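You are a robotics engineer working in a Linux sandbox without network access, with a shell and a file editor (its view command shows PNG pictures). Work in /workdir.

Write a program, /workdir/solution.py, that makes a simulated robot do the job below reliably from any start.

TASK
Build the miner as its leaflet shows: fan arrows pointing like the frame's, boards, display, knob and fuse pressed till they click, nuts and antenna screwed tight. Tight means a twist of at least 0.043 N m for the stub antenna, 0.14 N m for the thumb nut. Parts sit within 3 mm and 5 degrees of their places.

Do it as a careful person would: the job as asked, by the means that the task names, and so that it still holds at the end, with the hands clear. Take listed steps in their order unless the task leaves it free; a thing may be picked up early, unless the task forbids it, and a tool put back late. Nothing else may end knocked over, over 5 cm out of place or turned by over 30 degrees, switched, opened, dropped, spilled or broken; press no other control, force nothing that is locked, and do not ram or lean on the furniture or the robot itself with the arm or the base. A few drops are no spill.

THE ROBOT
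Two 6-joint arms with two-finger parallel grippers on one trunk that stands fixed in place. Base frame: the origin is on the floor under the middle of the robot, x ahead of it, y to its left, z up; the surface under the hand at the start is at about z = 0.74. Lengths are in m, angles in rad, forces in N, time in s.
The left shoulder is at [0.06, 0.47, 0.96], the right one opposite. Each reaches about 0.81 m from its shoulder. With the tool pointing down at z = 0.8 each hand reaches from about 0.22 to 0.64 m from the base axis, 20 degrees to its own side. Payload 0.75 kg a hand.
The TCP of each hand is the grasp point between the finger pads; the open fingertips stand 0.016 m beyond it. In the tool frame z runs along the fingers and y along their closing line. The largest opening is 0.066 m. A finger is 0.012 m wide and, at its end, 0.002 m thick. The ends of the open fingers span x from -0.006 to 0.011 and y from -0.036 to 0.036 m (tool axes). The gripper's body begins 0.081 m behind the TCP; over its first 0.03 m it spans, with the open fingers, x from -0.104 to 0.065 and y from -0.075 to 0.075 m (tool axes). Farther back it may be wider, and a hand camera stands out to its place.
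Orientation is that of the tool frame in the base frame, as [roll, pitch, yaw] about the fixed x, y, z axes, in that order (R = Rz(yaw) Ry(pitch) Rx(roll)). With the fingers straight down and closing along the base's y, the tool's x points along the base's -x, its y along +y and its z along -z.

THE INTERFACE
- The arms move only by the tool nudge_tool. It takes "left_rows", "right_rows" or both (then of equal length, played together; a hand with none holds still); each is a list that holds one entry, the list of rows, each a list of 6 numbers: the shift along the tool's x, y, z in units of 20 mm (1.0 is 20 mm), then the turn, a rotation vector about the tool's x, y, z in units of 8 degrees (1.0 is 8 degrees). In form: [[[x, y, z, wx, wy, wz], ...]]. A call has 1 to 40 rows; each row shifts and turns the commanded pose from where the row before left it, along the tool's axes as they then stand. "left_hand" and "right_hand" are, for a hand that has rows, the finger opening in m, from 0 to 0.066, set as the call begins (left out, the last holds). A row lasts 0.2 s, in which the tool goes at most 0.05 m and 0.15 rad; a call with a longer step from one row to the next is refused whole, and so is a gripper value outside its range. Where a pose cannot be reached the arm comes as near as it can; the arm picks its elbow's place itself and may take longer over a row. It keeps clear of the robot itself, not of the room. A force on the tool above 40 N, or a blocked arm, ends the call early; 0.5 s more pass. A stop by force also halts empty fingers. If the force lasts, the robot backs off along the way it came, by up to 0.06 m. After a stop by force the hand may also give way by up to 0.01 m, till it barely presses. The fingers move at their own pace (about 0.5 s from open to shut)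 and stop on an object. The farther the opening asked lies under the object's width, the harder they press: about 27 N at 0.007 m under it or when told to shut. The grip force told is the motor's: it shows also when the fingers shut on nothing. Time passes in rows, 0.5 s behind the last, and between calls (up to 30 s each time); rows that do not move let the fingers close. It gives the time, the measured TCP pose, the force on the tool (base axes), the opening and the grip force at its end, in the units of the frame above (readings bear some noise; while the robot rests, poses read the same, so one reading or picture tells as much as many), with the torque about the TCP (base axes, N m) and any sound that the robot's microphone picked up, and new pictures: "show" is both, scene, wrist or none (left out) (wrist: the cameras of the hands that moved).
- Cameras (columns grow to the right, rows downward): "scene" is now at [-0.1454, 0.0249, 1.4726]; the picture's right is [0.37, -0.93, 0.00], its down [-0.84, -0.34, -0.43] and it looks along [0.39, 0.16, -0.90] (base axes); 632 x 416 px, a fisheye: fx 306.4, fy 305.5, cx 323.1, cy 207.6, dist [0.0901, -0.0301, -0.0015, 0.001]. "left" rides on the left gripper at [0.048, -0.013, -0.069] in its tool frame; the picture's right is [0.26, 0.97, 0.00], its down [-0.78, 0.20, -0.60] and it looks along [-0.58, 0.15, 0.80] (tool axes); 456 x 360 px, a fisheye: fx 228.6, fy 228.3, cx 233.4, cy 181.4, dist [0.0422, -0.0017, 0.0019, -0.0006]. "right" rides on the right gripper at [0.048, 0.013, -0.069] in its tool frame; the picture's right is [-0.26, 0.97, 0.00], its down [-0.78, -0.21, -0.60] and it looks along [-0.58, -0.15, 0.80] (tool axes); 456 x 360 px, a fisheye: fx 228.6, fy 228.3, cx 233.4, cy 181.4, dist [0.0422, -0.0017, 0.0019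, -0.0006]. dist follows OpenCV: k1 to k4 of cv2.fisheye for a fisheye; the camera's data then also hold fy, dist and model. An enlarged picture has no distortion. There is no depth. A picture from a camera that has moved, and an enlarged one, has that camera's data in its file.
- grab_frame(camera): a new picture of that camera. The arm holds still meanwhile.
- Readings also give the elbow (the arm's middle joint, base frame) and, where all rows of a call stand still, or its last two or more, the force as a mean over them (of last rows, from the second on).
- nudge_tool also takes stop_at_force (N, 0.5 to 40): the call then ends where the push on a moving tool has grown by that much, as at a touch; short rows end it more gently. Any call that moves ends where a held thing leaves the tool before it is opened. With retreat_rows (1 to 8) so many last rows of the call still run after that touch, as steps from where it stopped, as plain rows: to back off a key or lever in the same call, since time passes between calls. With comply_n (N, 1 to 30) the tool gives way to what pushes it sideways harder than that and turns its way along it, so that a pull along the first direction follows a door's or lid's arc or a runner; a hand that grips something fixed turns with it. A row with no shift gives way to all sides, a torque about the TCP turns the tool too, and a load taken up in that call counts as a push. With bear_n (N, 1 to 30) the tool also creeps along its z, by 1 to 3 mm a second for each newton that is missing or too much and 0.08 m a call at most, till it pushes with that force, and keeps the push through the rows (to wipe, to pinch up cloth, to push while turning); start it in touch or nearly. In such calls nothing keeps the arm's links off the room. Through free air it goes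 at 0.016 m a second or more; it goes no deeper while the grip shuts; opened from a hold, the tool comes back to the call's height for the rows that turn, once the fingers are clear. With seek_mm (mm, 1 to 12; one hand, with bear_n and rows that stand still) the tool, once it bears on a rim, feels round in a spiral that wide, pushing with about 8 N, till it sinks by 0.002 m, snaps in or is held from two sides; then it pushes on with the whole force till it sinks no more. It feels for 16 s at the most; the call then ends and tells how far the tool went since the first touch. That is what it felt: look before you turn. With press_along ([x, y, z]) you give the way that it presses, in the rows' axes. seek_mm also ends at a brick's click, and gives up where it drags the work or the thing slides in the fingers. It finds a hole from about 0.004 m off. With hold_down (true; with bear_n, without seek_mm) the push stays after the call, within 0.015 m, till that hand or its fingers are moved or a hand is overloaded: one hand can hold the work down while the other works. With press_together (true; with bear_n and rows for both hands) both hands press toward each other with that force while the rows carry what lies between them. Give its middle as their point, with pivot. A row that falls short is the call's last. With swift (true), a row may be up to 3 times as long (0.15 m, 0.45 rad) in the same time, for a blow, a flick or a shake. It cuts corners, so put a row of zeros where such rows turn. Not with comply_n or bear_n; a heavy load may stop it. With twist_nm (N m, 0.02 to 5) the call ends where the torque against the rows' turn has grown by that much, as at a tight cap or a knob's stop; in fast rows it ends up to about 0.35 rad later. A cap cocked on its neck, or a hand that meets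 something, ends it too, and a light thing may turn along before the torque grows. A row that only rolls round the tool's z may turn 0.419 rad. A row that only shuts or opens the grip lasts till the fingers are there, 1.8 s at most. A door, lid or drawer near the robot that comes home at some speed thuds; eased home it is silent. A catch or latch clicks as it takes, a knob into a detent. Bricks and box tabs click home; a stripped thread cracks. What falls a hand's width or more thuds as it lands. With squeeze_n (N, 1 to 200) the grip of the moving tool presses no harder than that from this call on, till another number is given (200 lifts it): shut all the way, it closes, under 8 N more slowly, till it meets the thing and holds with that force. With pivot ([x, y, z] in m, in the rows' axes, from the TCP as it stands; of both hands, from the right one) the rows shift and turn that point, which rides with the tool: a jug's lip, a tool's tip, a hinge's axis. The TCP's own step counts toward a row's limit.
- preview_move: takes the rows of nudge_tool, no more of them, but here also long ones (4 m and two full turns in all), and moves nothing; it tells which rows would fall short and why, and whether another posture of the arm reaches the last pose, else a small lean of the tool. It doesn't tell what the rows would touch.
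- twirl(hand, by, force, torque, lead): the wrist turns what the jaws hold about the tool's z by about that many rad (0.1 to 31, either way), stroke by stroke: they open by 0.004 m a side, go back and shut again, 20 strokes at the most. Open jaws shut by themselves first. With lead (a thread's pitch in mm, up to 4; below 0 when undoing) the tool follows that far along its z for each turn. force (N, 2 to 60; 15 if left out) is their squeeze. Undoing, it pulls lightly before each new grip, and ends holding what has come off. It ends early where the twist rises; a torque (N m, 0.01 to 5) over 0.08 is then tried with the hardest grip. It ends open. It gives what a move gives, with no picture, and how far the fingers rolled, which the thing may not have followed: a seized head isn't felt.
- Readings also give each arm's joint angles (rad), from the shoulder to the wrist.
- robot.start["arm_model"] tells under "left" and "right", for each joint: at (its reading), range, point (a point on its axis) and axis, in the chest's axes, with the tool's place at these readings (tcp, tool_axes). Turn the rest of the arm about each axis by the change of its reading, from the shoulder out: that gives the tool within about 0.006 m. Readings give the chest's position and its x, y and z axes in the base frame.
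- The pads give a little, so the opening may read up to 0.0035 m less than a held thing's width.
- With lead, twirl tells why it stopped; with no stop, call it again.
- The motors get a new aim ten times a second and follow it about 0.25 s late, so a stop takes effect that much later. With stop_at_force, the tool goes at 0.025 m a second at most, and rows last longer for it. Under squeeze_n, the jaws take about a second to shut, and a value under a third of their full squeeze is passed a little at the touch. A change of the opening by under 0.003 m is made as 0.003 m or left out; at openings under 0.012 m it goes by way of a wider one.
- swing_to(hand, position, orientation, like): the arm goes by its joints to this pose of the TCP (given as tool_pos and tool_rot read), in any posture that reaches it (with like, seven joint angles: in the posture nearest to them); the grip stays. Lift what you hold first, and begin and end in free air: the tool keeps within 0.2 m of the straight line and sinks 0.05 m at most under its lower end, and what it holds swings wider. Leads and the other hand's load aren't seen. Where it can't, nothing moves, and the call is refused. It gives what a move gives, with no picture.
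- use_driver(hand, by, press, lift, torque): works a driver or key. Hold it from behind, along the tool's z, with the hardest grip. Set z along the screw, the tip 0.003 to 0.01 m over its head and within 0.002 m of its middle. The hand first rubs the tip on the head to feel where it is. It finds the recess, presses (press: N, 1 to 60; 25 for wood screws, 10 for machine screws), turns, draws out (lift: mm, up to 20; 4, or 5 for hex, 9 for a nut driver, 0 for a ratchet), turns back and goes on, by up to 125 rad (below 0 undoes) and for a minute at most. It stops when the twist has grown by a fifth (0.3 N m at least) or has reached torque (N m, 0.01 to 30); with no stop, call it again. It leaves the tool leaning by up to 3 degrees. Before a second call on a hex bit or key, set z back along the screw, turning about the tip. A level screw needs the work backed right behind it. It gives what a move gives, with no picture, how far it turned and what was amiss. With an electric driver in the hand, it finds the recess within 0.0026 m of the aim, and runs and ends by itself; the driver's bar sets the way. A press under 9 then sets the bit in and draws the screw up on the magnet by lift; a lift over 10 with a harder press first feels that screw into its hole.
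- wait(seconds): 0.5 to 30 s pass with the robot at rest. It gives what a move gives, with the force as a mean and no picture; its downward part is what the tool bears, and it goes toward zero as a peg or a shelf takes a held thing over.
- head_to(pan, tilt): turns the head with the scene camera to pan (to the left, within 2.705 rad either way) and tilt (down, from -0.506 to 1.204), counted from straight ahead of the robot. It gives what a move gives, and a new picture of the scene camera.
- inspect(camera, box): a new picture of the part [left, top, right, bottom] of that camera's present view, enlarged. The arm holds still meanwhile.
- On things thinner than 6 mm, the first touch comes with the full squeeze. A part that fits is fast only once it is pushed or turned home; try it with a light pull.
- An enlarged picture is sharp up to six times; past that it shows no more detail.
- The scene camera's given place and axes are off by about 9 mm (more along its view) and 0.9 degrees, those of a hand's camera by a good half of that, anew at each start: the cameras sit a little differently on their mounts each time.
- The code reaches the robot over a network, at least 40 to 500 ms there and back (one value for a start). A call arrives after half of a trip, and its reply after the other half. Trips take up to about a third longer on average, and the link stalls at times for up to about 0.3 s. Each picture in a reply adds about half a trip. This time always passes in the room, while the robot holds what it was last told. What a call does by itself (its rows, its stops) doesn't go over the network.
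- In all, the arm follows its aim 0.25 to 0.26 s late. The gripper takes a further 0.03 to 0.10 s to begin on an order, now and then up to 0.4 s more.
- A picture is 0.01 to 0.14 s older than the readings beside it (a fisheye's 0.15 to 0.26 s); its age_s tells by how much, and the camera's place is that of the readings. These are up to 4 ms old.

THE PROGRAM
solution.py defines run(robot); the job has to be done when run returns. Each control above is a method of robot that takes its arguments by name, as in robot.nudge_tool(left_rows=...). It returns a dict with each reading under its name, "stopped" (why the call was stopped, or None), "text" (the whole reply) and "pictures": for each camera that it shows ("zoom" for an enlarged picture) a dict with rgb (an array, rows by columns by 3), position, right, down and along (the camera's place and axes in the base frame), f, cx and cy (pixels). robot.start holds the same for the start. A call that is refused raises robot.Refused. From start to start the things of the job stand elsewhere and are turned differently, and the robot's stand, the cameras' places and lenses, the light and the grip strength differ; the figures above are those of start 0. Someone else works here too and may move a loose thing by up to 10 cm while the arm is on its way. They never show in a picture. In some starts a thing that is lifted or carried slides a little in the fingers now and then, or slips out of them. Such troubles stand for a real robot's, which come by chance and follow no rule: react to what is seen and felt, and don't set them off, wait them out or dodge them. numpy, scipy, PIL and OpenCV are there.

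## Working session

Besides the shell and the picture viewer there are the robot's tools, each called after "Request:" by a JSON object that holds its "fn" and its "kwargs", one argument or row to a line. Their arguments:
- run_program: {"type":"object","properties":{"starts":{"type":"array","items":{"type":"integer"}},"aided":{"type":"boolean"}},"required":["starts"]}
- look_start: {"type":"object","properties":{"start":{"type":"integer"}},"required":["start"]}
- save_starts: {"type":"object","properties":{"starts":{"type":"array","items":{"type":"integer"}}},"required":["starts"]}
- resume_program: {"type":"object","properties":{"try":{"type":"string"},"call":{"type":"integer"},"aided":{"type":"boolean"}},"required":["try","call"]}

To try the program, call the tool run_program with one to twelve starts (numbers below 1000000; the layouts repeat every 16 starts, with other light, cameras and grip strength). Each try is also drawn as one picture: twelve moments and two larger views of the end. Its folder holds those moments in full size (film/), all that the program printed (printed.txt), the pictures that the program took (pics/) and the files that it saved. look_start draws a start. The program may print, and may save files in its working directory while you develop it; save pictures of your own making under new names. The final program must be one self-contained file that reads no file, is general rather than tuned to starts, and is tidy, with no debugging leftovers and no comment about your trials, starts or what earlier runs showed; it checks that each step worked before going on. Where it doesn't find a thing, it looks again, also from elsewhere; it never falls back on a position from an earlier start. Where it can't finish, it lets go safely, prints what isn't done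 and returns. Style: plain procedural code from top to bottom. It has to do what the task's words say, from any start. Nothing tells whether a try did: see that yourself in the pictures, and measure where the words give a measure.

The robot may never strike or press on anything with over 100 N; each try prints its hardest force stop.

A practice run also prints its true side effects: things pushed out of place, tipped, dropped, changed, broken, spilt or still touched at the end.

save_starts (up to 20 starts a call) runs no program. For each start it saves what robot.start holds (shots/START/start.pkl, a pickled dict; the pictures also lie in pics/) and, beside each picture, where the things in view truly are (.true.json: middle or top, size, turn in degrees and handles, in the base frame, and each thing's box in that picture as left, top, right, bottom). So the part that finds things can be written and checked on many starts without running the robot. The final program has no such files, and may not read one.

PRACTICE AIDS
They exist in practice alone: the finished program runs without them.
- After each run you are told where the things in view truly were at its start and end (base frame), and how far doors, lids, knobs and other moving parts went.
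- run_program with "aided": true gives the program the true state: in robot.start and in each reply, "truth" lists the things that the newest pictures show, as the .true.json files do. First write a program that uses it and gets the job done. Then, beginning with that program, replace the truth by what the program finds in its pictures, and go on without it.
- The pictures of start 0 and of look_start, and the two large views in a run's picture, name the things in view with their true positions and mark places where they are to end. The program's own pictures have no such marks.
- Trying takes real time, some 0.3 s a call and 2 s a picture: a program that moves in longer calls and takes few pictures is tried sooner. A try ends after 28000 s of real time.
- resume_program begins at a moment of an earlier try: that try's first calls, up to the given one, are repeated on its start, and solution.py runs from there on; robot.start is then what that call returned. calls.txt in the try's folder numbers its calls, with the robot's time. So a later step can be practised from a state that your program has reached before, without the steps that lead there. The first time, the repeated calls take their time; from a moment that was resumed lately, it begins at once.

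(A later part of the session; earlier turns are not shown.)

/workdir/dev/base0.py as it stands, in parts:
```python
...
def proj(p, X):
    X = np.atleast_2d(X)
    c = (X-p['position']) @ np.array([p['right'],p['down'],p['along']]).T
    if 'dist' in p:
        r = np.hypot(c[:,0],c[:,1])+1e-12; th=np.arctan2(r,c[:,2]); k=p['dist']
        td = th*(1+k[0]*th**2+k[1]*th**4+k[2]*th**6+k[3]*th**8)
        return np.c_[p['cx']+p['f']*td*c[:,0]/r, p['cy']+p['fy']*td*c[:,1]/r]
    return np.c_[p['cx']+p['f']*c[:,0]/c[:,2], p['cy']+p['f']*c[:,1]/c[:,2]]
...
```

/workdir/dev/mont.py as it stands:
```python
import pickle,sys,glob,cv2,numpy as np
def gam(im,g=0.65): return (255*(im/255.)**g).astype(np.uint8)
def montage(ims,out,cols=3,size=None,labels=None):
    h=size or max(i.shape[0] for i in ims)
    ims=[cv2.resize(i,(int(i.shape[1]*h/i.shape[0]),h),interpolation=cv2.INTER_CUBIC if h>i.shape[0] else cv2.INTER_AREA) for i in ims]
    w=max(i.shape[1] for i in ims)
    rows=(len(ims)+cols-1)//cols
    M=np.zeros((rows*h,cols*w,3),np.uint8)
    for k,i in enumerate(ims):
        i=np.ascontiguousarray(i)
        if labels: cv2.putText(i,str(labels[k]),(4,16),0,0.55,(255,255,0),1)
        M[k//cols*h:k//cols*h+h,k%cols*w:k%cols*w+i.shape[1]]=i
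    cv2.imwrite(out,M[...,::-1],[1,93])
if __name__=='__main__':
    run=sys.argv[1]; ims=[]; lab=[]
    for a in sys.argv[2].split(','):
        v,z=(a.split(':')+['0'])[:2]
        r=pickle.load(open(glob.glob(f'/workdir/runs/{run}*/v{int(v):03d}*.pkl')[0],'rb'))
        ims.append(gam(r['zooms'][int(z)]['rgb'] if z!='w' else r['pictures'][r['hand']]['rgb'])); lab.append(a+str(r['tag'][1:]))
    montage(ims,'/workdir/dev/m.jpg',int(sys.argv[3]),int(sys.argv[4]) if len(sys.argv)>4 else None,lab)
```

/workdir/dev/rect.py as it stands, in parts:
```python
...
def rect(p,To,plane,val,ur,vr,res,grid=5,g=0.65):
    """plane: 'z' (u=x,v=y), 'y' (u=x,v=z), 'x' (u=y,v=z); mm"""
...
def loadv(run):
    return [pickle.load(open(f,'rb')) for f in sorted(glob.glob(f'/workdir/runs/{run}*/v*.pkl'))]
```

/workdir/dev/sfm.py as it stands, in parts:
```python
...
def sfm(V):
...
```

View /workdir/dev/m.jpg

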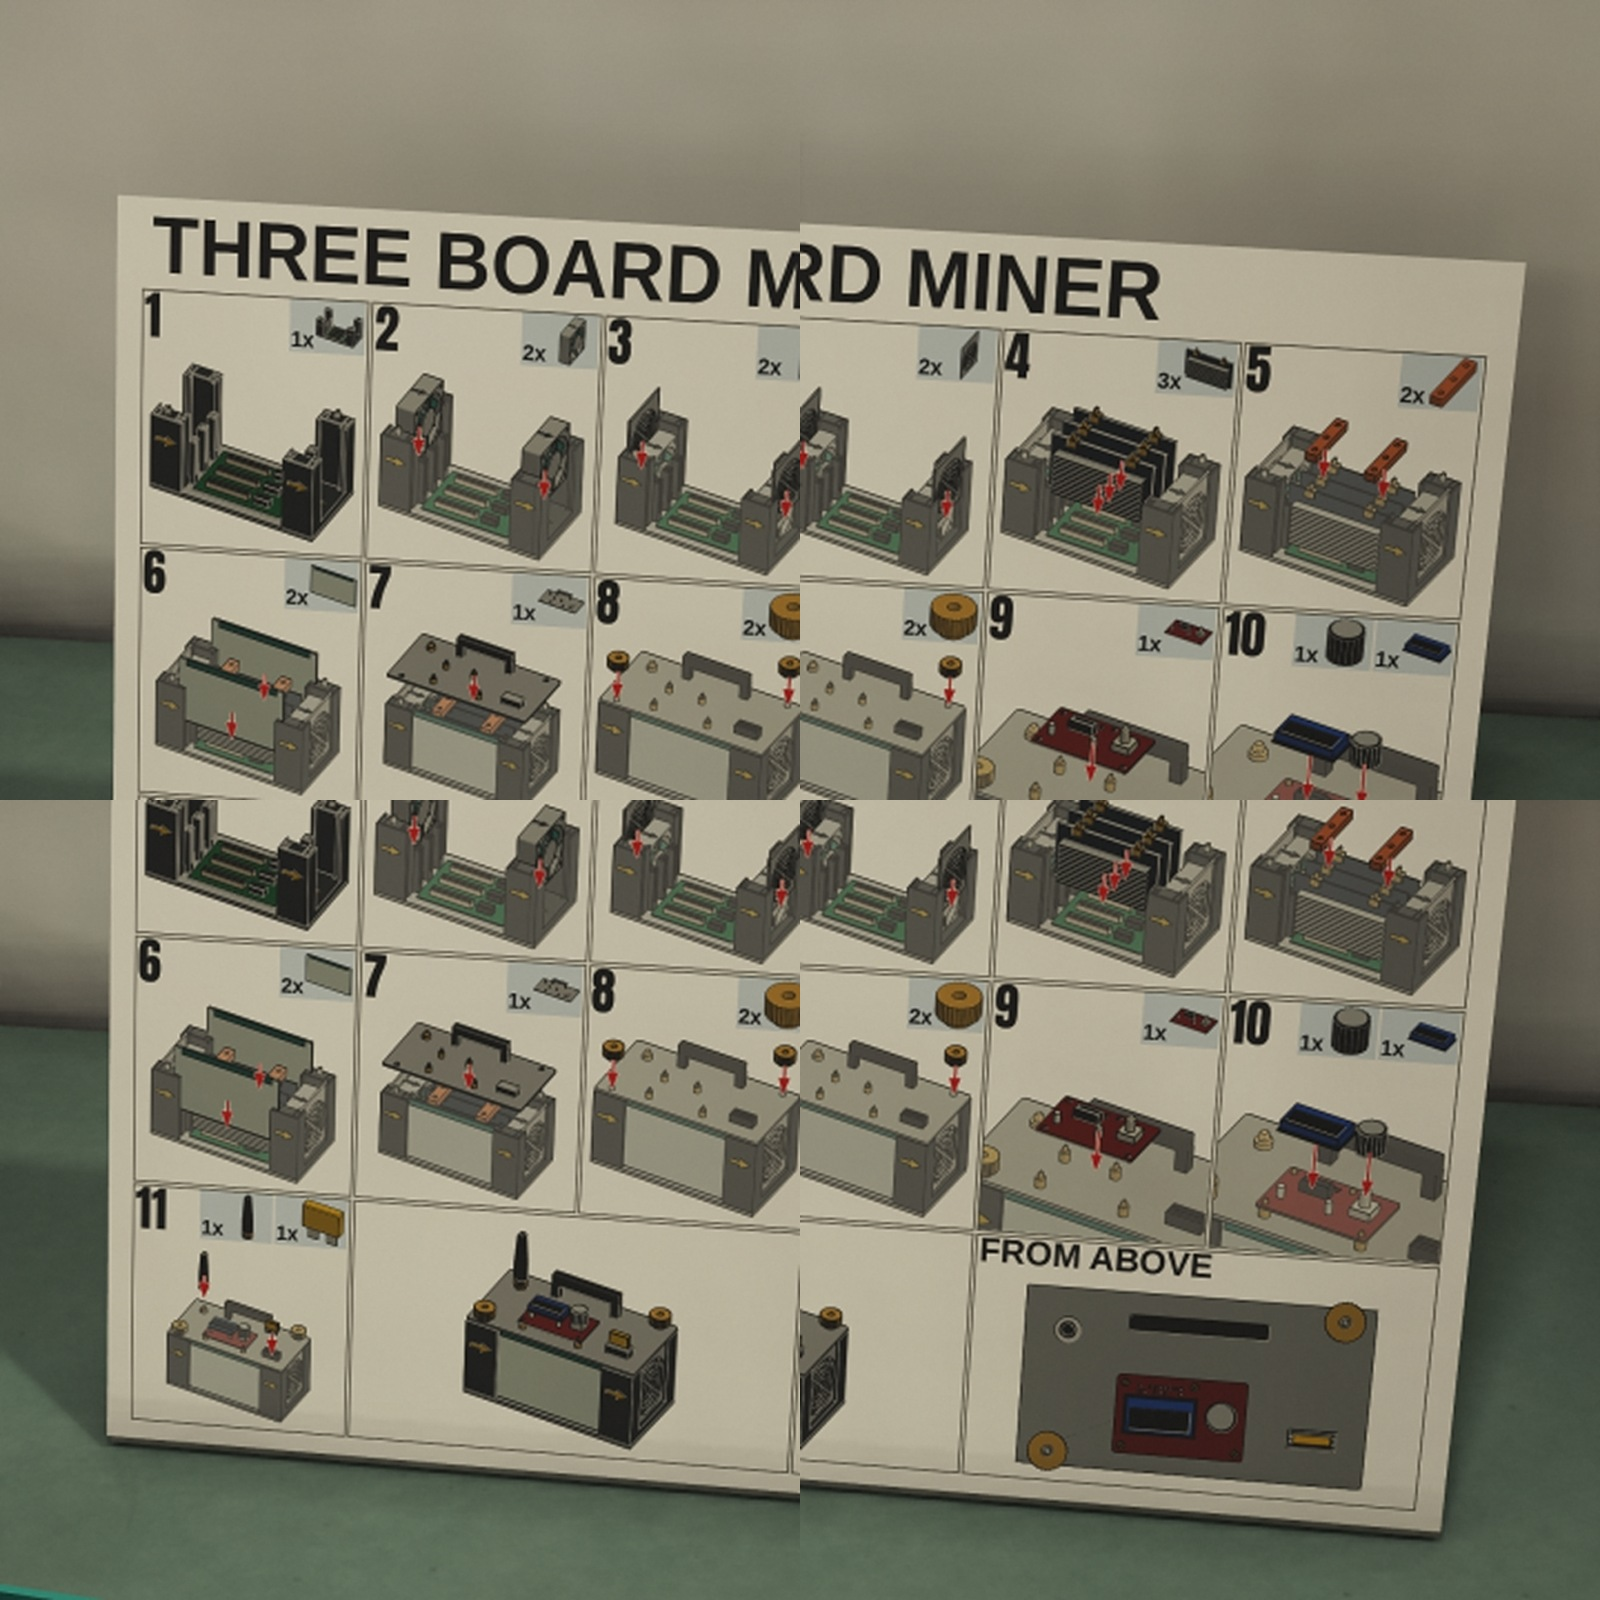

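```bash
cd /workdir; python3 dev/mont.py 009 10,13,16,19,22,25,29,34,41,44,47,51,54,55,58,3:2 4 
```

```text
(no output)
```

View /workdir/dev/m.jpg

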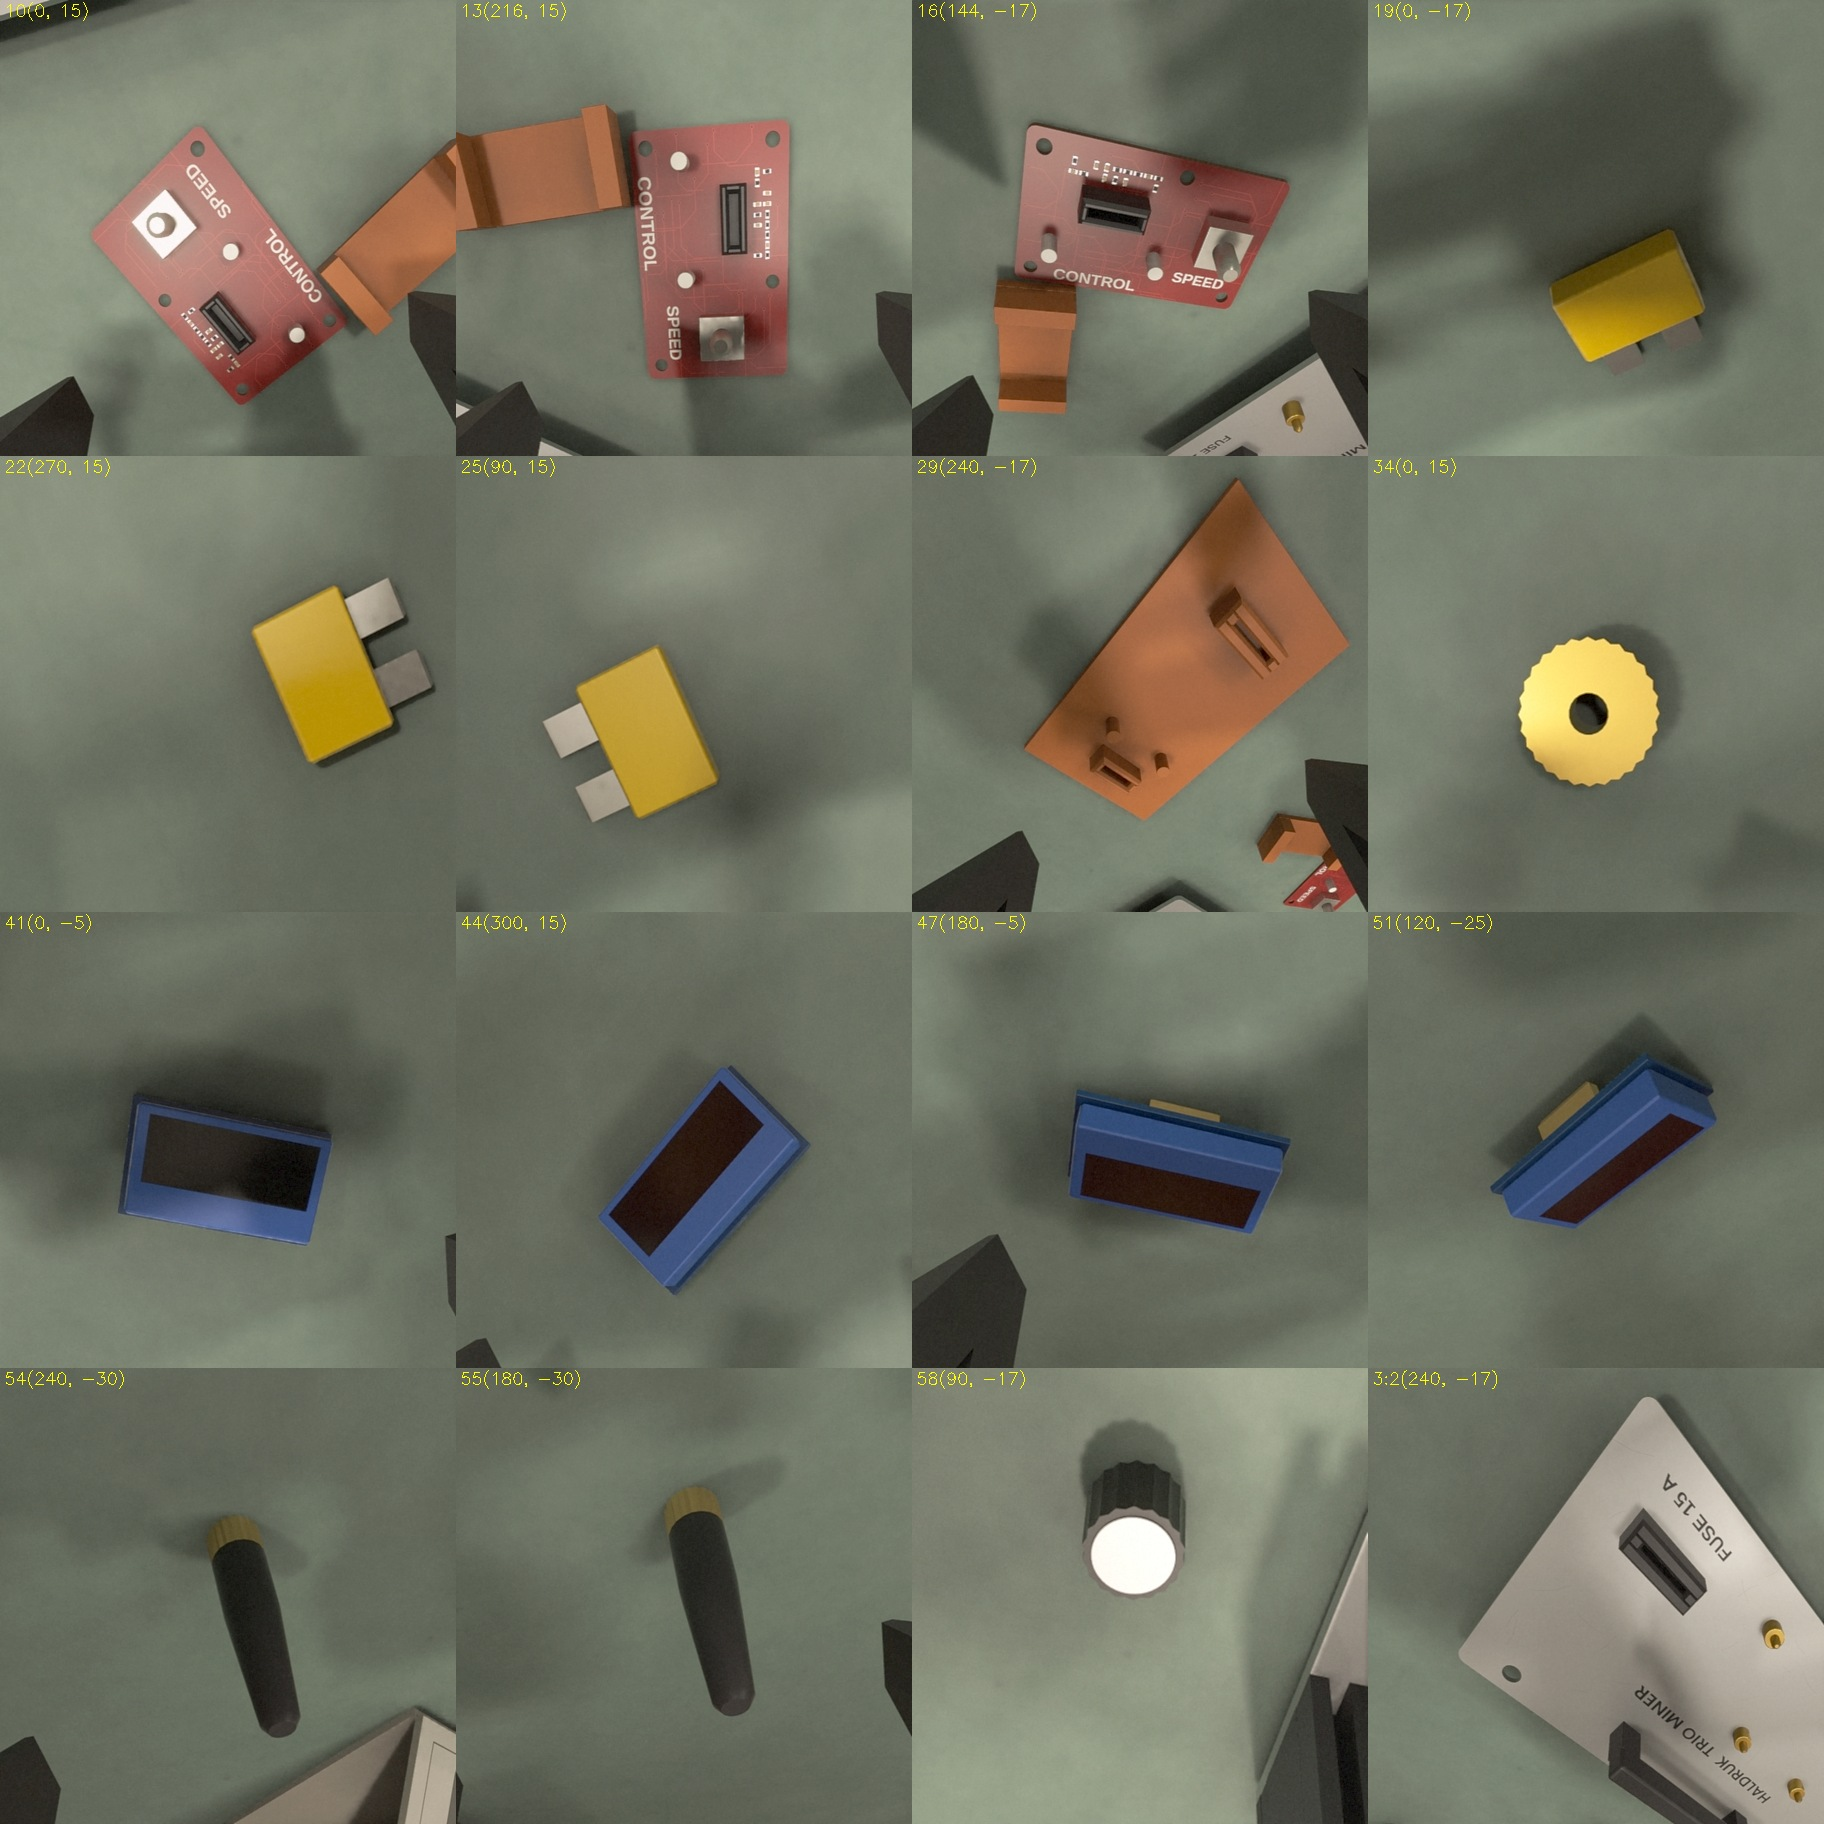

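```bash
cd /workdir
mkdir -p src; cat > src/10_math.py <<'EOF'
from types import SimpleNamespace as Record

import cv2
import numpy as np
from scipy.spatial.transform import Rotation

MM = 0.001
DEG = np.pi / 180
TABLE = 0.74
UP = np.array([0.0, 0.0, 1.0])


# ---------------------------------------------------------------- poses

def rx(a):
    c, s = np.cos(a), np.sin(a)
    return np.array([[1, 0, 0], [0, c, -s], [0, s, c]])


def ry(a):
    c, s = np.cos(a), np.sin(a)
    return np.array([[c, 0, s], [0, 1, 0], [-s, 0, c]])


def rz(a):
    c, s = np.cos(a), np.sin(a)
    return np.array([[c, -s, 0], [s, c, 0], [0, 0, 1]])


def exp_rot(v):
    return cv2.Rodrigues(np.asarray(v, float))[0]


def log_rot(R):
    return Rotation.from_matrix(R).as_rotvec()


def pose(p=(0, 0, 0), R=None):
    T = np.eye(4)
    T[:3, 3] = p
    if R is not None:
        T[:3, :3] = R
    return T


def at(x=0, y=0, z=0, R=None):
    """A pose whose place is given in millimetres."""
    return pose((x * MM, y * MM, z * MM), R)


def inv(T):
    return pose(-T[:3, :3].T @ T[:3, 3], T[:3, :3].T)


def apply(T, points):
    return np.asarray(points) @ T[:3, :3].T + T[:3, 3]


def moved(T, step):
    """T shifted by step[:3] and turned about its own origin by step[3:], both in the outer axes."""
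    return pose(T[:3, 3] + step[:3], exp_rot(step[3:]) @ T[:3, :3])


def shifted(T, shift):
    return pose(T[:3, 3] + shift, T[:3, :3])


def gap(A, B):
    """The step that takes pose A to pose B."""
    return np.r_[B[:3, 3] - A[:3, 3], log_rot(B[:3, :3] @ A[:3, :3].T)]


def heading(T):
    return np.arctan2(T[1, 0], T[0, 0])


def wrap(a):
    return (a + np.pi) % (2 * np.pi) - np.pi


def norm(v):
    return np.linalg.norm(v, axis=-1)


def unit(v):
    return v / (norm(v)[..., None] + 1e-12)


def spread(mm, deg, R=None):
    """The covariance of a pose from its uncertainty along and about the axes R."""
    C = np.diag(np.r_[np.ones(3) * mm * MM, np.ones(3) * deg * DEG] ** 2)
    if R is None:
        return C
    A = np.kron(np.eye(2), R)
    return A @ C @ A.T


def lever(arm):
    """Turns a small step of a body into the step of a point that lies `arm` away on it."""
    A = np.eye(6)
    A[:3, 3:] = np.cross(arm, np.eye(3))
    return A

EOF
cat > src/20_solids.py <<'EOF'

# ---------------------------------------------------------------- solids (given in millimetres)

def solid(colour, rings, axes="xyz", clear=False):
    """A convex body through rings of (u, v, w) corners; `axes` names what u, v and w are."""
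    rings = np.array(rings, float)[:, :, [axes.index(a) for a in "xyz"]] * MM
    m, n = rings.shape[:2]
    after = np.roll(rings, -1, axis=1)
    sides = np.cross(after[1:] - rings[:-1], rings[1:] - after[:-1]).reshape(-1, 3)
    caps = np.cross(rings[[0, -1]], after[[0, -1]]).sum(1)
    normals = unit(np.vstack([sides, caps]) * 1e9)
    points = np.vstack([rings[:-1].reshape(-1, 3), rings[[0, -1], 0]])
    normals *= np.sign(((points - rings.mean((0, 1))) * normals).sum(1))[:, None]
    face = np.arange((m - 1) * n).reshape(m - 1, n)
    band = np.vstack([np.full(n, face.size), face, np.full(n, face.size + 1)])
    return Record(colour=np.array(colour, float), clear=clear, corners=rings.reshape(-1, 3),
                  normals=normals, offsets=(points * normals).sum(1),
                  starts=np.vstack([rings.reshape(-1, 3), rings[:-1].reshape(-1, 3)]),
                  ends=np.vstack([after.reshape(-1, 3), rings[1:].reshape(-1, 3)]),
                  face_a=normals[np.r_[band[:-1].ravel(), face.ravel()]],
                  face_b=normals[np.r_[band[1:].ravel(), np.roll(face, 1, axis=1).ravel()]])


def prism(colour, outline, w0, w1, axes="xyz"):
    return solid(colour, [[(u, v, w) for u, v in outline] for w in (w0, w1)], axes)


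def box(colour, x0, x1, y0, y1, z0, z1, bevel=0.0, clear=False):
    (x0, x1), (y0, y1) = sorted((x0, x1)), sorted((y0, y1))
    levels = [(z0, 0), (z1 - bevel, 0), (z1, bevel)] if bevel else [(z0, 0), (z1, 0)]
    return solid(colour, [[(x0 + b, y0 + b, z), (x1 - b, y0 + b, z), (x1 - b, y1 - b, z), (x0 + b, y1 - b, z)]
                          for z, b in levels], clear=clear)


def rounded(u, v, radius):
    """The outline of a rectangle with round corners, from its half sizes."""
    return [(su * (u - radius) + radius * np.cos(a), sv * (v - radius) + radius * np.sin(a))
            for k, (su, sv) in enumerate(((1, 1), (-1, 1), (-1, -1), (1, -1)))
            for a in (k + np.linspace(0, 1, 5)) * np.pi / 2]


def lathe(colour, u, v, profile, axes="xyz", n=20):
    """A round body about the point (u, v), from its (height, radius) profile."""
    a = np.arange(n) * 2 * np.pi / n
    grow = 2 / (1 + np.cos(np.pi / n))
    return solid(colour, [np.c_[u + r * grow * np.cos(a), v + r * grow * np.sin(a), np.full(n, w)]
                          for w, r in profile], axes)


def spot(colour, u, v, w, radius, axes="xyz"):
    """A hole or a round mark in a face."""
    return lathe(colour, u, v, [(w - 0.03, radius), (w + 0.03, radius)], axes)


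def arrow(colour, u, v, w, length, shaft, head, barb, axes="xyz"):
    u0, u1, u2 = u - length / 2, u + length / 2 - head, u + length / 2
    return [prism(colour, outline, w - 0.03, w + 0.03, axes) for outline in (
        [(u0, v - shaft), (u1, v - shaft), (u1, v + shaft), (u0, v + shaft)],
        [(u1, v - barb), (u2, v), (u1, v + barb)])]


def socket(colour, x, y, z0, z1, outer, inner, bevel):
    """Four walls about a slot; `outer` and `inner` are half sizes."""
    return ([box(colour, x - outer[0], x + outer[0], y + s * inner[1], y + s * outer[1], z0, z1, bevel) for s in (1, -1)]
            + [box(colour, x + s * inner[0], x + s * outer[0], y - inner[1] - bevel, y + inner[1] + bevel, z0, z1, bevel)
               for s in (1, -1)])


def model(solids):
    m = Record(solids=solids)
    for name in ("starts", "ends", "face_a", "face_b", "corners"):
        setattr(m, name, np.vstack([getattr(s, name) for s in solids]))
    m.sharp = (m.face_a * m.face_b).sum(1) < 0.87
    m.edge_owner = np.repeat(np.arange(len(solids)), [len(s.starts) for s in solids])
    m.first = np.cumsum([0] + [len(s.corners) for s in solids])[:-1]
    m.low, m.high = m.corners.min(0), m.corners.max(0)
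    m.middle = (m.low + m.high) / 2
    return m


def placed(m, T):
    """The solids of a model, carried to the pose T."""
    R = T[:3, :3]
    return [Record(colour=s.colour, clear=s.clear, corners=apply(T, s.corners), starts=apply(T, s.starts),
                   ends=apply(T, s.ends), normals=s.normals @ R.T, offsets=s.offsets + s.normals @ R.T @ T[:3, 3],
                   face_a=s.face_a @ R.T, face_b=s.face_b @ R.T) for s in m.solids]

EOF
cat > src/40_vision.py <<'EOF'

# ---------------------------------------------------------------- fitting models to pictures

CHANNELS = np.array([[0.5, 0.6, 0.4], [2.0, -2.0, 0.0], [0.8, 0.8, -1.6]], np.float32)


def tones(rgb):
    """Brightness and two colour differences, on a scale that also resolves dark things."""
    return np.sqrt(np.asarray(rgb, np.float32) / 255 + 0.004) @ CHANNELS.T


def camera_pose(picture):
    u, _, v = np.linalg.svd(np.array([picture["right"], picture["down"], picture["along"]]).T)
    return pose(picture["position"], u @ v)


def make_shot(picture, T):
    """An enlarged picture with the pose T of its camera."""
    return Record(rgb=picture["rgb"], tones=tones(cv2.GaussianBlur(picture["rgb"].astype(np.float32), (0, 0), 0.7)),
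                  f=picture["f"], centre=np.array([picture["cx"], picture["cy"]]), T=T,
                  size=np.array(picture["rgb"].shape[1::-1]))


def reduced(shot, k):
    if k == 1:
        return shot
    w, h = shot.size // k
    small = cv2.resize(shot.tones[:h * k, :w * k], (int(w), int(h)), interpolation=cv2.INTER_AREA)
    return Record(tones=cv2.GaussianBlur(small, (0, 0), 0.6), f=shot.f / k, centre=(shot.centre + 0.5) / k - 0.5,
                  T=shot.T, size=np.array([w, h]))


def pixels(shot, points):
    c = apply(inv(shot.T), points)
    return shot.centre + shot.f * c[..., :2] / np.maximum(c[..., 2:], 0.005)


def rays(shot, uv):
    """Directions through pixels, scaled to one unit of depth."""
    uv = np.atleast_2d(uv)
    return np.c_[(uv - shot.centre) / shot.f, np.ones(len(uv))] @ shot.T[:3, :3].T


def on_level(shot, uv, z):
    d = rays(shot, uv)
    return shot.T[:3, 3] + d * ((z - shot.T[2, 3]) / np.minimum(d[:, 2], -1e-3))[:, None]


def cast(scene, shot, uv):
    """Depth, expected colour and owner of what the (model, pose) pairs of a scene show at these pixels."""
    depth, owner = np.full(len(uv), np.inf), np.full(len(uv), -1)
    colour = np.tile(np.array(MAT, float), (len(uv), 1))
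    world, panes = rays(shot, uv), []
    u, v = uv.T.copy()
    for k, (m, T) in enumerate(scene):
        corners = pixels(shot, apply(T, m.corners))
        low, high = np.minimum.reduceat(corners, m.first), np.maximum.reduceat(corners, m.first)
        near = np.flatnonzero((uv >= low.min(0)).all(1) & (uv <= high.max(0)).all(1))
        if not len(near):
            continue
        inside = ((u[near] >= low[:, :1]) & (u[near] <= high[:, :1]) & (v[near] >= low[:, 1:]) & (v[near] <= high[:, 1:]))
        eye, local = apply(inv(T), shot.T[:3, 3]), world[near] @ T[:3, :3]
        for j in np.flatnonzero(inside.any(1)):
            s, i = m.solids[j], near[inside[j]]
            slope = s.normals @ local[inside[j]].T
            t = (s.offsets - s.normals @ eye)[:, None] / np.where(np.abs(slope) < 1e-9, 1e-9, slope)
            entry = np.where(slope < 0, t, -np.inf)
            t_in = entry.max(0)
            hit = (t_in < np.where(slope >= 0, t, np.inf).min(0)) & (t_in > 0) & (t_in < depth[i])
            if s.clear:
                panes.append((i[hit], t_in[hit], s.colour))
            elif hit.any():
                upward = s.normals[entry[:, hit].argmax(0)] @ T[2, :3]
                i = i[hit]
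                depth[i], owner[i] = t_in[hit], k
                colour[i] = s.colour * (0.5 + 0.5 * np.maximum(upward, 0) ** 3)[:, None]
    for i, t, tint in panes:
        i = i[t < depth[i]]
        colour[i] = 0.8 * colour[i] + 0.2 * tint
    return depth, colour, owner


def edge_samples(m, T, shot, others=(), count=700, veils=()):
    """Points on the edges that the picture should show, with their normals and expected change of tone."""
    eye = apply(inv(T), shot.T[:3, 3]) - m.starts
    front_a, front_b = (m.face_a * eye).sum(1) > 0, (m.face_b * eye).sum(1) > 0
    edges = np.flatnonzero((front_a != front_b) | (front_a & m.sharp))
    a, b = pixels(shot, apply(T, m.starts[edges])), pixels(shot, apply(T, m.ends[edges]))
    length = np.minimum(norm(b - a), 3 * shot.size[0])
    length *= (np.maximum(a, b) > 0).all(1) & (np.minimum(a, b) < shot.size).all(1)
    marks = np.arange(0.5, length.sum(), max(2.0, length.sum() / (3 * count)))
    j = np.searchsorted(np.cumsum(length), marks)
    t = 1 - (np.cumsum(length)[j] - marks) / length[j]
    points = m.starts[edges[j]] + t[:, None] * (m.ends - m.starts)[edges[j]]
    uv, normal = pixels(shot, apply(T, points)), unit((b - a)[j])[:, ::-1] * (1, -1)
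    z = apply(inv(shot.T) @ T, points)[:, 2]
    keep = np.flatnonzero((uv > 3).all(1) & (uv < shot.size - 4).all(1) & (z > 0.02))
    uv, normal, z = uv[keep], normal[keep], z[keep]
    depth, colour, owner = cast([(m, T), *others, *veils], shot, np.vstack([uv, uv - 1.2 * normal, uv + 1.2 * normal]))
    before, after = tones(colour).reshape(3, -1, 3)[1:]
    change = after - before
    seen = (depth[:len(uv)] > z - 0.25 * MM - z / shot.f) & (norm(change) > 0.03)
    owner = owner.reshape(3, -1)
    seen &= (owner <= len(others)).all(0)
    seen = np.flatnonzero(seen)
    seen = seen[np.unique(np.linspace(0, len(seen) - 1, min(count, len(seen))).astype(int))]
    return Record(points=points[keep[seen]], uv=uv[seen], normal=normal[seen], change=unit(change[seen]),
                  trust=np.minimum(norm(change[seen]) / 0.2, 1.0), edge=edges[j[keep[seen]]], t=t[keep[seen]])


def edge_candidates(e, shot, reach):
    """Where the picture has an edge across each sample: (sample, offset in pixels, strength)."""
    steps = np.arange(-reach - 2, reach + 3)
    profile = 0
    for aside in (-1.2, 0, 1.2):
        p = (e.uv + aside * e.normal[:, ::-1] * (1, -1))[:, None] + steps[:, None] * e.normal[:, None]
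        profile = profile + cv2.remap(shot.tones, p.astype(np.float32), None, cv2.INTER_LINEAR,
                                      borderMode=cv2.BORDER_REPLICATE) / 3
    slope = (profile[:, 2:] - profile[:, :-2]) / 2
    along = (slope * e.change[:, None]).sum(2)
    size = np.sqrt((slope ** 2 * (1, 0.5, 0.5)).sum(2))
    left, mid, right = size[:, :-2], size[:, 1:-1], size[:, 2:]
    i, s = np.nonzero((mid > left) & (mid >= right) & (mid > 0.006))
    offset = s - reach + 0.5 * (left - right)[i, s] / (left - 2 * mid + right)[i, s]
    agree = along[i, s + 1] / norm(slope[i, s + 1])
    return i, offset, mid[i, s] ** 2 / (mid[i, s] ** 2 + 0.018 ** 2) * np.clip(0.45 + 0.65 * agree, 0.08, 1)


def edge_slopes(e, T, shot):
    """How far each sample moves along its normal, in pixels, for a step of the pose."""
    world = apply(T, e.points)
    c = apply(inv(shot.T), world)
    g = np.c_[e.normal, -(e.normal * c[:, :2]).sum(1) / c[:, 2]] * (shot.f / c[:, 2:]) @ shot.T[:3, :3].T
    return np.c_[g, np.cross(world - T[:3, 3], g)]


def snap(m, T, shots, prior, cov, reach, others=(), veils=(), count=600):
    """One round of pulling the model's edges onto the pictures' within `reach` pixels."""
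    rows, index, offset, strength, trust, total = [], [], [], [], [], 0
    for shot in shots:
        e = edge_samples(m, T, shot, others, count, veils)
        if len(e.uv):
            i, o, s = edge_candidates(e, shot, reach)
            rows.append(edge_slopes(e, T, shot))
            index.append(i + total)
            offset.append(o)
            strength.append(s)
            trust.append(e.trust)
            total += len(e.uv)
    if total < 12:
        return Record(T=T, score=0.0, info=np.zeros((6, 6)), count=total)
    J, i, offset, strength, trust = np.vstack(rows), *map(np.concatenate, (index, offset, strength, trust))
    firm, drift, step = np.linalg.inv(cov), gap(prior, T), np.zeros(6)
    share = trust * min(1.0, 150 / total)
    for width in np.r_[np.geomspace(reach / 2.2, 0.7, 9), 0.7, 0.7]:
        match = strength * np.exp(-0.5 * ((offset - (J @ step)[i]) / width) ** 2)
        weight = match * strength / (np.bincount(i, match * strength, total)[i] + 0.15)
        info = J.T @ (J * (share * np.bincount(i, weight, total))[:, None]) / (2 * width) ** 2
        pull = J.T @ (share * np.bincount(i, weight * offset, total)) / (2 * width) ** 2
        step = np.linalg.solve(info + firm, pull - firm @ drift)
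    best = np.zeros(total)
    np.maximum.at(best, i, strength * np.exp(-0.5 * (offset - (J @ step)[i]) ** 2))
    return Record(T=moved(T, step), score=best @ trust / trust.sum(), info=info, count=total)


def slide(m, T, shot, reach, others=(), veils=(), keep=1):
    """The best poses found by shifting the model's outline across the picture by up to `reach` pixels."""
    e = edge_samples(m, T, shot, others, 260, veils)
    if len(e.uv) < 12:
        return []
    if not hasattr(shot, "slopes"):
        shot.slopes = np.concatenate([cv2.Sobel(shot.tones, cv2.CV_32F, a, 1 - a) / 8 for a in (1, 0)], axis=2)
    padded = cv2.copyMakeBorder(shot.slopes, reach, reach, reach, reach, cv2.BORDER_CONSTANT)
    windows = np.lib.stride_tricks.sliding_window_view(padded, (2 * reach + 1,) * 2, (0, 1))
    u, v = np.round(e.uv).astype(int).T
    wanted = (e.normal[:, :, None] * e.change[:, None]).reshape(-1, 6).astype(np.float32)
    along = np.maximum(np.einsum("ncij,nc->nij", windows[v, u], wanted), 0)
    score = np.tensordot(e.trust, along / (along + 0.03), 1) / e.trust.sum()
    peaks = np.argwhere(score >= cv2.dilate(score, np.ones((5, 5))))
    peaks = peaks[np.argsort(-score[tuple(peaks.T)])[:keep]]
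    depth = apply(inv(shot.T) @ T, e.points)[:, 2].mean()
    return [(score[i, j], shifted(T, shot.T[:3, :2] @ (j - reach, i - reach) * depth / shot.f)) for i, j in peaks]


def fit(m, prior, cov, shots, slack, others=(), veils=()):
    """The pose of a model that is expected near `prior`, at most about `slack` millimetres off."""
    def scale(shot):
        return shot.f * MM / max(norm(apply(prior, m.middle) - shot.T[:3, 3]), 0.05)

    found = Record(T=prior)
    if slack * max(map(scale, shots)) > 6:
        wide = min(shots, key=scale)
        k = int(np.clip(np.ceil(slack * scale(wide) / 14), 1, 5))
        small = reduced(wide, k)
        starts = [T for _, T in slide(m, prior, small, int(slack * scale(small)) + 2, others, veils, 2)]
        if not starts:
            return Record(T=prior, score=0.0, info=np.zeros((6, 6)), count=0)
        found = max((snap(m, T, [small], prior, cov, 6, others, veils, 400) for T in starts), key=lambda f: f.score)
        found = snap(m, found.T, [small], prior, cov, 4, others, veils, 400)
        if k * max(map(scale, shots)) > 2.5 * scale(wide):
            found = snap(m, found.T, [reduced(s, 2) for s in shots], prior, cov, 5, others, veils, 400)
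    for reach in (6, 3):
        found = snap(m, found.T, shots, prior, cov, reach, others, veils)
    return found

EOF
cat > dev/pmodels.py <<'EOF'
# parametric models for dimension fitting
MAT=(105,125,100); BLACK=(48,45,46); SILVER=(215,205,195); GREEN=(45,115,60); CREAM=(235,220,185); GOLD=(215,160,50)
YELLOW=(225,175,15); WHITE=(235,228,215); NAVY=(28,38,58); ORANGE=(195,95,35); COPPER=(205,105,45); TEAL=(45,150,130)
RED=(160,40,35); BLUE=(25,65,150); DARK=(14,12,12); GREY=(85,80,78); STEEL=(170,162,152); FINGER=(22,20,18); GLASS=(110,175,155)
def frame(p):
    S=[box(SILVER,-85,85,-45,45,0,p.zb), prism(GREEN,rounded(p.px,p.py,2),p.zb,p.zp)]
    for y in (-p.pitch,0,p.pitch):
        S+=socket(CREAM,p.sx,y,p.zp,p.zs,(p.sa,p.sb),(p.sc,p.sd),p.sv)
        S.append(box(BLACK,p.c0,p.c1,y-p.cy,y+p.cy,p.zp,p.zc))
    for a in (1,-1):
        S.append(box(BLACK,a*p.fx,a*85,-p.yf,p.yf,p.zb,p.zf))
        S+=arrow(YELLOW,a*p.ax,0,p.zf,p.al,p.ash,p.ah,p.ab)
        for y in (-p.pitch,0,p.pitch):
            S.append(box(BLACK,a*p.g1,a*p.g2,y-p.gb,y+p.gb,p.zb,p.zg,p.bv))
            for b in (1,-1): S.append(box(BLACK,a*p.g0,a*p.g1,y+b*p.ga,y+b*p.gb,p.zb,p.zg,p.bv))
        for b in (1,-1):
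            for x0,x1,y0,y1 in ((p.x1,85,p.yr,45),(p.x2,p.x1,p.yg,45),(p.x3,p.x2,p.yr,45),(p.x4,p.x3,p.yf,45),(p.x5,p.x4,p.yf,p.y1),(p.x6,p.x5,p.yr,p.y1),(p.x6,p.x4,p.y2,45)):
                S.append(box(BLACK,a*x0,a*x1,b*y0,b*y1,p.zb,p.zt,p.bv))
            S+=arrow(YELLOW,a*p.bx,p.bz,b*45,p.bl,p.bsh,p.bh,p.bb,'xzy')
        S.append(lathe(SILVER,a*p.tx,a*p.ty,[(p.zt,p.tr),(p.tz-p.tb,p.tr),(p.tz,p.tr2)]))
    return S
P={}
P['frame']=dict(zb=3,px=46,py=34,zp=4.6,pitch=22.5,sx=-15.5,zs=11,sa=22.5,sb=3.8,sc=19.5,sd=1.1,sv=0.7,c0=13.5,c1=29.5,cy=4,zc=10,fx=53,zf=5,ax=68,al=16,ash=1.5,ah=7,ab=4,
  g0=48,g1=52,g2=54.5,ga=1.2,gb=3.6,zg=48,bv=0.7,x1=82.3,x2=78.9,x3=77,x4=60.4,x5=55.5,x6=52.8,yr=27,yg=33,yf=30.6,y1=37.6,y2=41.6,zt=82,bx=69,bz=52,bl=22,bsh=1.8,bh=9,bb=5,tx=70.2,ty=38.2,tr=2.7,tz=92,tb=2,tr2=1.6)
EOF
cat > dev/lib.py <<'EOF'
import glob,pickle,sys,time
sys.path.insert(0,'/workdir/dev')
for f in ('10_math','20_solids','40_vision'): exec(compile(open(f'/workdir/src/{f}.py').read(),f,'exec'))
exec(open('/workdir/dev/pmodels.py').read())
from mont import gam,montage
np.set_printoptions(precision=3,suppress=True,linewidth=200)
def loadv(run): return [pickle.load(open(f,'rb')) for f in sorted(glob.glob(f'/workdir/runs/{run}*/v*.pkl'))]
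def mmdeg(s): return np.r_[s[:3]/MM,s[3:]/DEG].round(2)
def overlay(shot,items,k=2,others=(),crop=False):
    im=cv2.resize(gam(shot.rgb),None,fx=k,fy=k,interpolation=cv2.INTER_CUBIC); allp=[]
    for n,(m,T) in enumerate(items):
        e=edge_samples(m,T,shot,[x for j,x in enumerate(items) if j!=n]+list(others),1500)
        for u,v in (e.uv+0.5)*k-0.5: cv2.circle(im,(int(round(u*16)),int(round(v*16))),9,[(255,0,255),(0,255,255),(255,0,0),(0,80,255)][n%4],-1,cv2.LINE_AA,4)
        allp.append(e.uv*k)
    if crop:
        a=np.vstack(allp)
        if len(a):
            c=(a.min(0)+a.max(0))/2; w=min((a.max(0)-a.min(0)).max()/2+25,im.shape[0]/2); c=np.clip(c,w,np.array(im.shape[1::-1])-w)
            im=im[int(c[1]-w):int(c[1]+w),int(c[0]-w):int(c[0]+w)]
    return im
def ba(fn,par,groups,fixed=(),its=((8,3),(5,1.5),(4,1),(3,.7),(3,.6)),psig=1.0,verbose=True):
    """groups: list of Record(shots,T,prior,cov[,others]); refines par in place and each T"""
    names=[k for k in par if k not in fixed]; p0=np.array([par[k] for k in names],float); n=len(names)
    for reach,width in its:
        m=model(fn(Record(**par))); D=[]
        for k in names:
            q=dict(par); q[k]+=0.01; m2=model(fn(Record(**q))); D.append(((m2.starts-m.starts)/0.01,(m2.ends-m.ends)/0.01))
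        DS=np.array([d[0] for d in D]); DE=np.array([d[1] for d in D]); data=[]
        for g in groups:
            for s in g.shots:
                e=edge_samples(m,g.T,s,getattr(g,'others',()),2500)
                if len(e.uv)<10: continue
                i,o,st=edge_candidates(e,s,reach); J=edge_slopes(e,g.T,s)
                dp=(DS[:,e.edge]*(1-e.t)[:,None]+DE[:,e.edge]*e.t[:,None])@g.T[:3,:3].T
                data.append((g,np.c_[np.einsum('kni,ni->nk',dp,J[:,:3]),J],i,o,st,e.trust))
        x=np.zeros(n+6*len(groups)); cur=np.array([par[k] for k in names]); gi={id(g):j for j,g in enumerate(groups)}
        for w in np.geomspace(width*1.5,width,4):
            H=np.zeros((len(x),len(x))); b=np.zeros(len(x)); H[:n,:n]+=np.eye(n)/psig**2; b[:n]-=(cur-p0)/psig**2
            for j,g in enumerate(groups):
                sl=slice(n+6*j,n+6*j+6); F=np.linalg.inv(g.cov); H[sl,sl]+=F; b[sl]-=F@gap(g.prior,g.T)
            for g,J,i,o,st,tr in data:
                ix=np.r_[:n,n+6*gi[id(g)]+np.arange(6)]; mt=st**2*np.exp(-.5*((o-(J@x[ix])[i])/w)**2); wt=mt/(np.bincount(i,mt,len(J))[i]+.15)
                H[np.ix_(ix,ix)]+=J.T@(J*(tr*np.bincount(i,wt,len(J)))[:,None])/(3*w)**2; b[ix]+=J.T@(tr*np.bincount(i,wt*o,len(J)))/(3*w)**2
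            x=np.linalg.solve(H,b)
        for k,d in zip(names,x): par[k]=float(par[k]+d)
        for j,g in enumerate(groups): g.T=moved(g.T,x[n+6*j:n+6*j+6])
    sd=np.sqrt(np.diag(np.linalg.inv(H)))[:n]
    if verbose: print(', '.join(f'{k}={par[k]:.2f}'+('?' if s>0.15 else '') for k,s in zip(names,sd)))
    return model(fn(Record(**par)))
EOF
cat > dev/fit_frame.py <<'EOF'
exec(open('/workdir/dev/lib.py').read())
V=loadv('008'); T0,T,X=pickle.load(open('/workdir/dev/sfm008.pkl','rb'))
par=P['frame']; m=model(frame(Record(**par)))
To=pose([0.415-.0075,0.1+.009,0.74],rz(-np.pi/2)@rx(3.3*DEG)); G=[]
for k in range(19):
    shots=[make_shot(z,T[k]) for z in V[k]['zooms']]; t=time.time()
    f=fit(m,To,spread(4,2),shots[:1],8 if k<11 else 3); print(k,mmdeg(gap(To,f.T)),round(f.score,2),f.count,round(time.time()-t,2))
    if k==4: To=f.T
    G.append(Record(shots=shots,T=f.T,prior=f.T,cov=spread(4,2)))
m=ba(frame,par,G,fixed=(),psig=2.0); m=ba(frame,par,G,psig=2.0)
pickle.dump((par,[g.T for g in G]),open('/workdir/dev/par_frame.pkl','wb'))
montage([overlay(G[k].shots[j],[(m,G[k].T)]) for k,j in ((1,1),(7,2),(13,0),(16,0))],'/workdir/dev/m.jpg',2,800)
EOF
time python3 dev/fit_frame.py; cat dev/sfm009.log | head -8
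```

```text
0 [ 0.24 -1.08 -0.82 -0.01  4.84 -0.03] 0.49 600 0.09
1 [-0.36 -2.75  2.31 -0.78  2.25 -0.06] 0.43 600 0.07
2 [ 0.47 -1.06 -0.52  0.29  3.69 -0.2 ] 0.44 600 0.06
3 [ 0.29 -2.93  0.   -0.63  5.44 -0.09] 0.52 600 0.08
4 [ 0.64 -0.61 -1.57  0.12  3.48 -0.23] 0.45 600 0.07
5 [ 1.27 -1.57  1.35 -0.83  2.35 -0.02] 0.52 600 0.06
6 [-0.57 -0.18  1.26 -0.42  2.69  0.11] 0.55 600 0.06
7 [ 1.64  0.13  1.63 -0.23  2.3   0.18] 0.55 600 0.06
8 [-0.99 -0.28  1.08 -0.46  2.75  0.18] 0.58 600 0.06
9 [ 1.08  1.28  1.19 -0.12  2.51  0.19] 0.58 600 0.06
10 [-1.1  -0.25  1.15 -0.45  2.72  0.04] 0.62 600 0.06
11 [-2.39 -1.56  0.79 -0.56  2.92 -0.18] 0.45 468 0.03
12 [ 0.79 -0.39  0.84  0.21 -0.27 -0.39] 0.32 600 0.05
13 [ 0.1  -2.68  2.63 -0.73  2.54 -0.03] 0.46 600 0.05
14 [ 0.3  -1.34  1.91 -0.64  2.06  0.19] 0.38 600 0.05
15 [ 0.03 -1.06  1.58 -0.59  0.75  0.18] 0.3 600 0.05
16 [ 0.3  -1.04  3.94 -0.49  0.06  0.37] 0.3 600 0.05
17 [ 1.62 -1.36  1.52 -0.72  1.44  0.27] 0.36 600 0.04
18 [-0.38  3.88 -1.71  1.94  2.62  0.12] 0.47 600 0.03
zb=0.26, px=45.97, py=33.97, zp=1.67, pitch=22.01, sx=-13.95, zs=7.97, sa=22.12, sb=3.76, sc=19.55, sd=1.17, sv=-0.03, c0=14.02, c1=30.07, cy=4.03, zc=9.02, fx=53.12, zf=8.13, ax=69.02, al=16.26, ash=1.64, ah=8.23, ab=4.22, g0=47.62, g1=52.47, g2=55.78, ga=1.28, gb=4.25, zg=47.97, bv=0.84, x1=82.33, x2=78.13, x3=78.01, x4=60.49, x5=56.02, x6=53.10, yr=27.11, yg=33.01, yf=30.55, y1=37.62, y2=41.45, zt=78.09, bx=69.07, bz=51.95, bl=22.34?, bsh=2.40, bh=11.27, bb=5.92?, tx=70.09, ty=38.06, tr=2.51, tz=86.52, tb=1.58, tr2=1.55
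zb=0.21, px=45.96, py=33.97, zp=1.63, pitch=22.02, sx=-13.94, zs=7.91, sa=22.12, sb=3.76, sc=19.55, sd=1.16, sv=-0.03, c0=14.03, c1=30.07, cy=4.03, zc=8.97, fx=53.12, zf=8.09, ax=69.01, al=16.27, ash=1.64, ah=8.23, ab=4.22, g0=47.61, g1=52.30, g2=55.81, ga=1.24, gb=4.26, zg=47.94, bv=0.90, x1=82.25, x2=78.07, x3=78.09, x4=60.42, x5=56.09, x6=53.08, yr=27.11, yg=32.96, yf=30.51, y1=37.64, y2=41.41, zt=78.05, bx=69.07, bz=51.95, bl=22.40?, bsh=2.32, bh=11.33, bb=5.83, tx=70.08, ty=38.05, tr=2.53, tz=86.51, tb=1.67, tr2=1.55
0.06 13973 0.06323598592712398 0
0.03 14163 0.06419164430003325 0
0.012 13881 0.061892566047437515 0
0.005 13691 0.060737409726825876 0
0.003 13504 0.05936444312254768 0
0.002 13202 0.05693329699264275 0
0 ('deck', 0, 15) [-1.57  3.09 -6.53  0.07  0.61 -1.53]
2 ('deck', 300, 15) [-0.43  0.65 -4.86  0.44 -0.27 -1.72]
real	0m20.479s
user	0m26.855s
sys	0m0.387s
```

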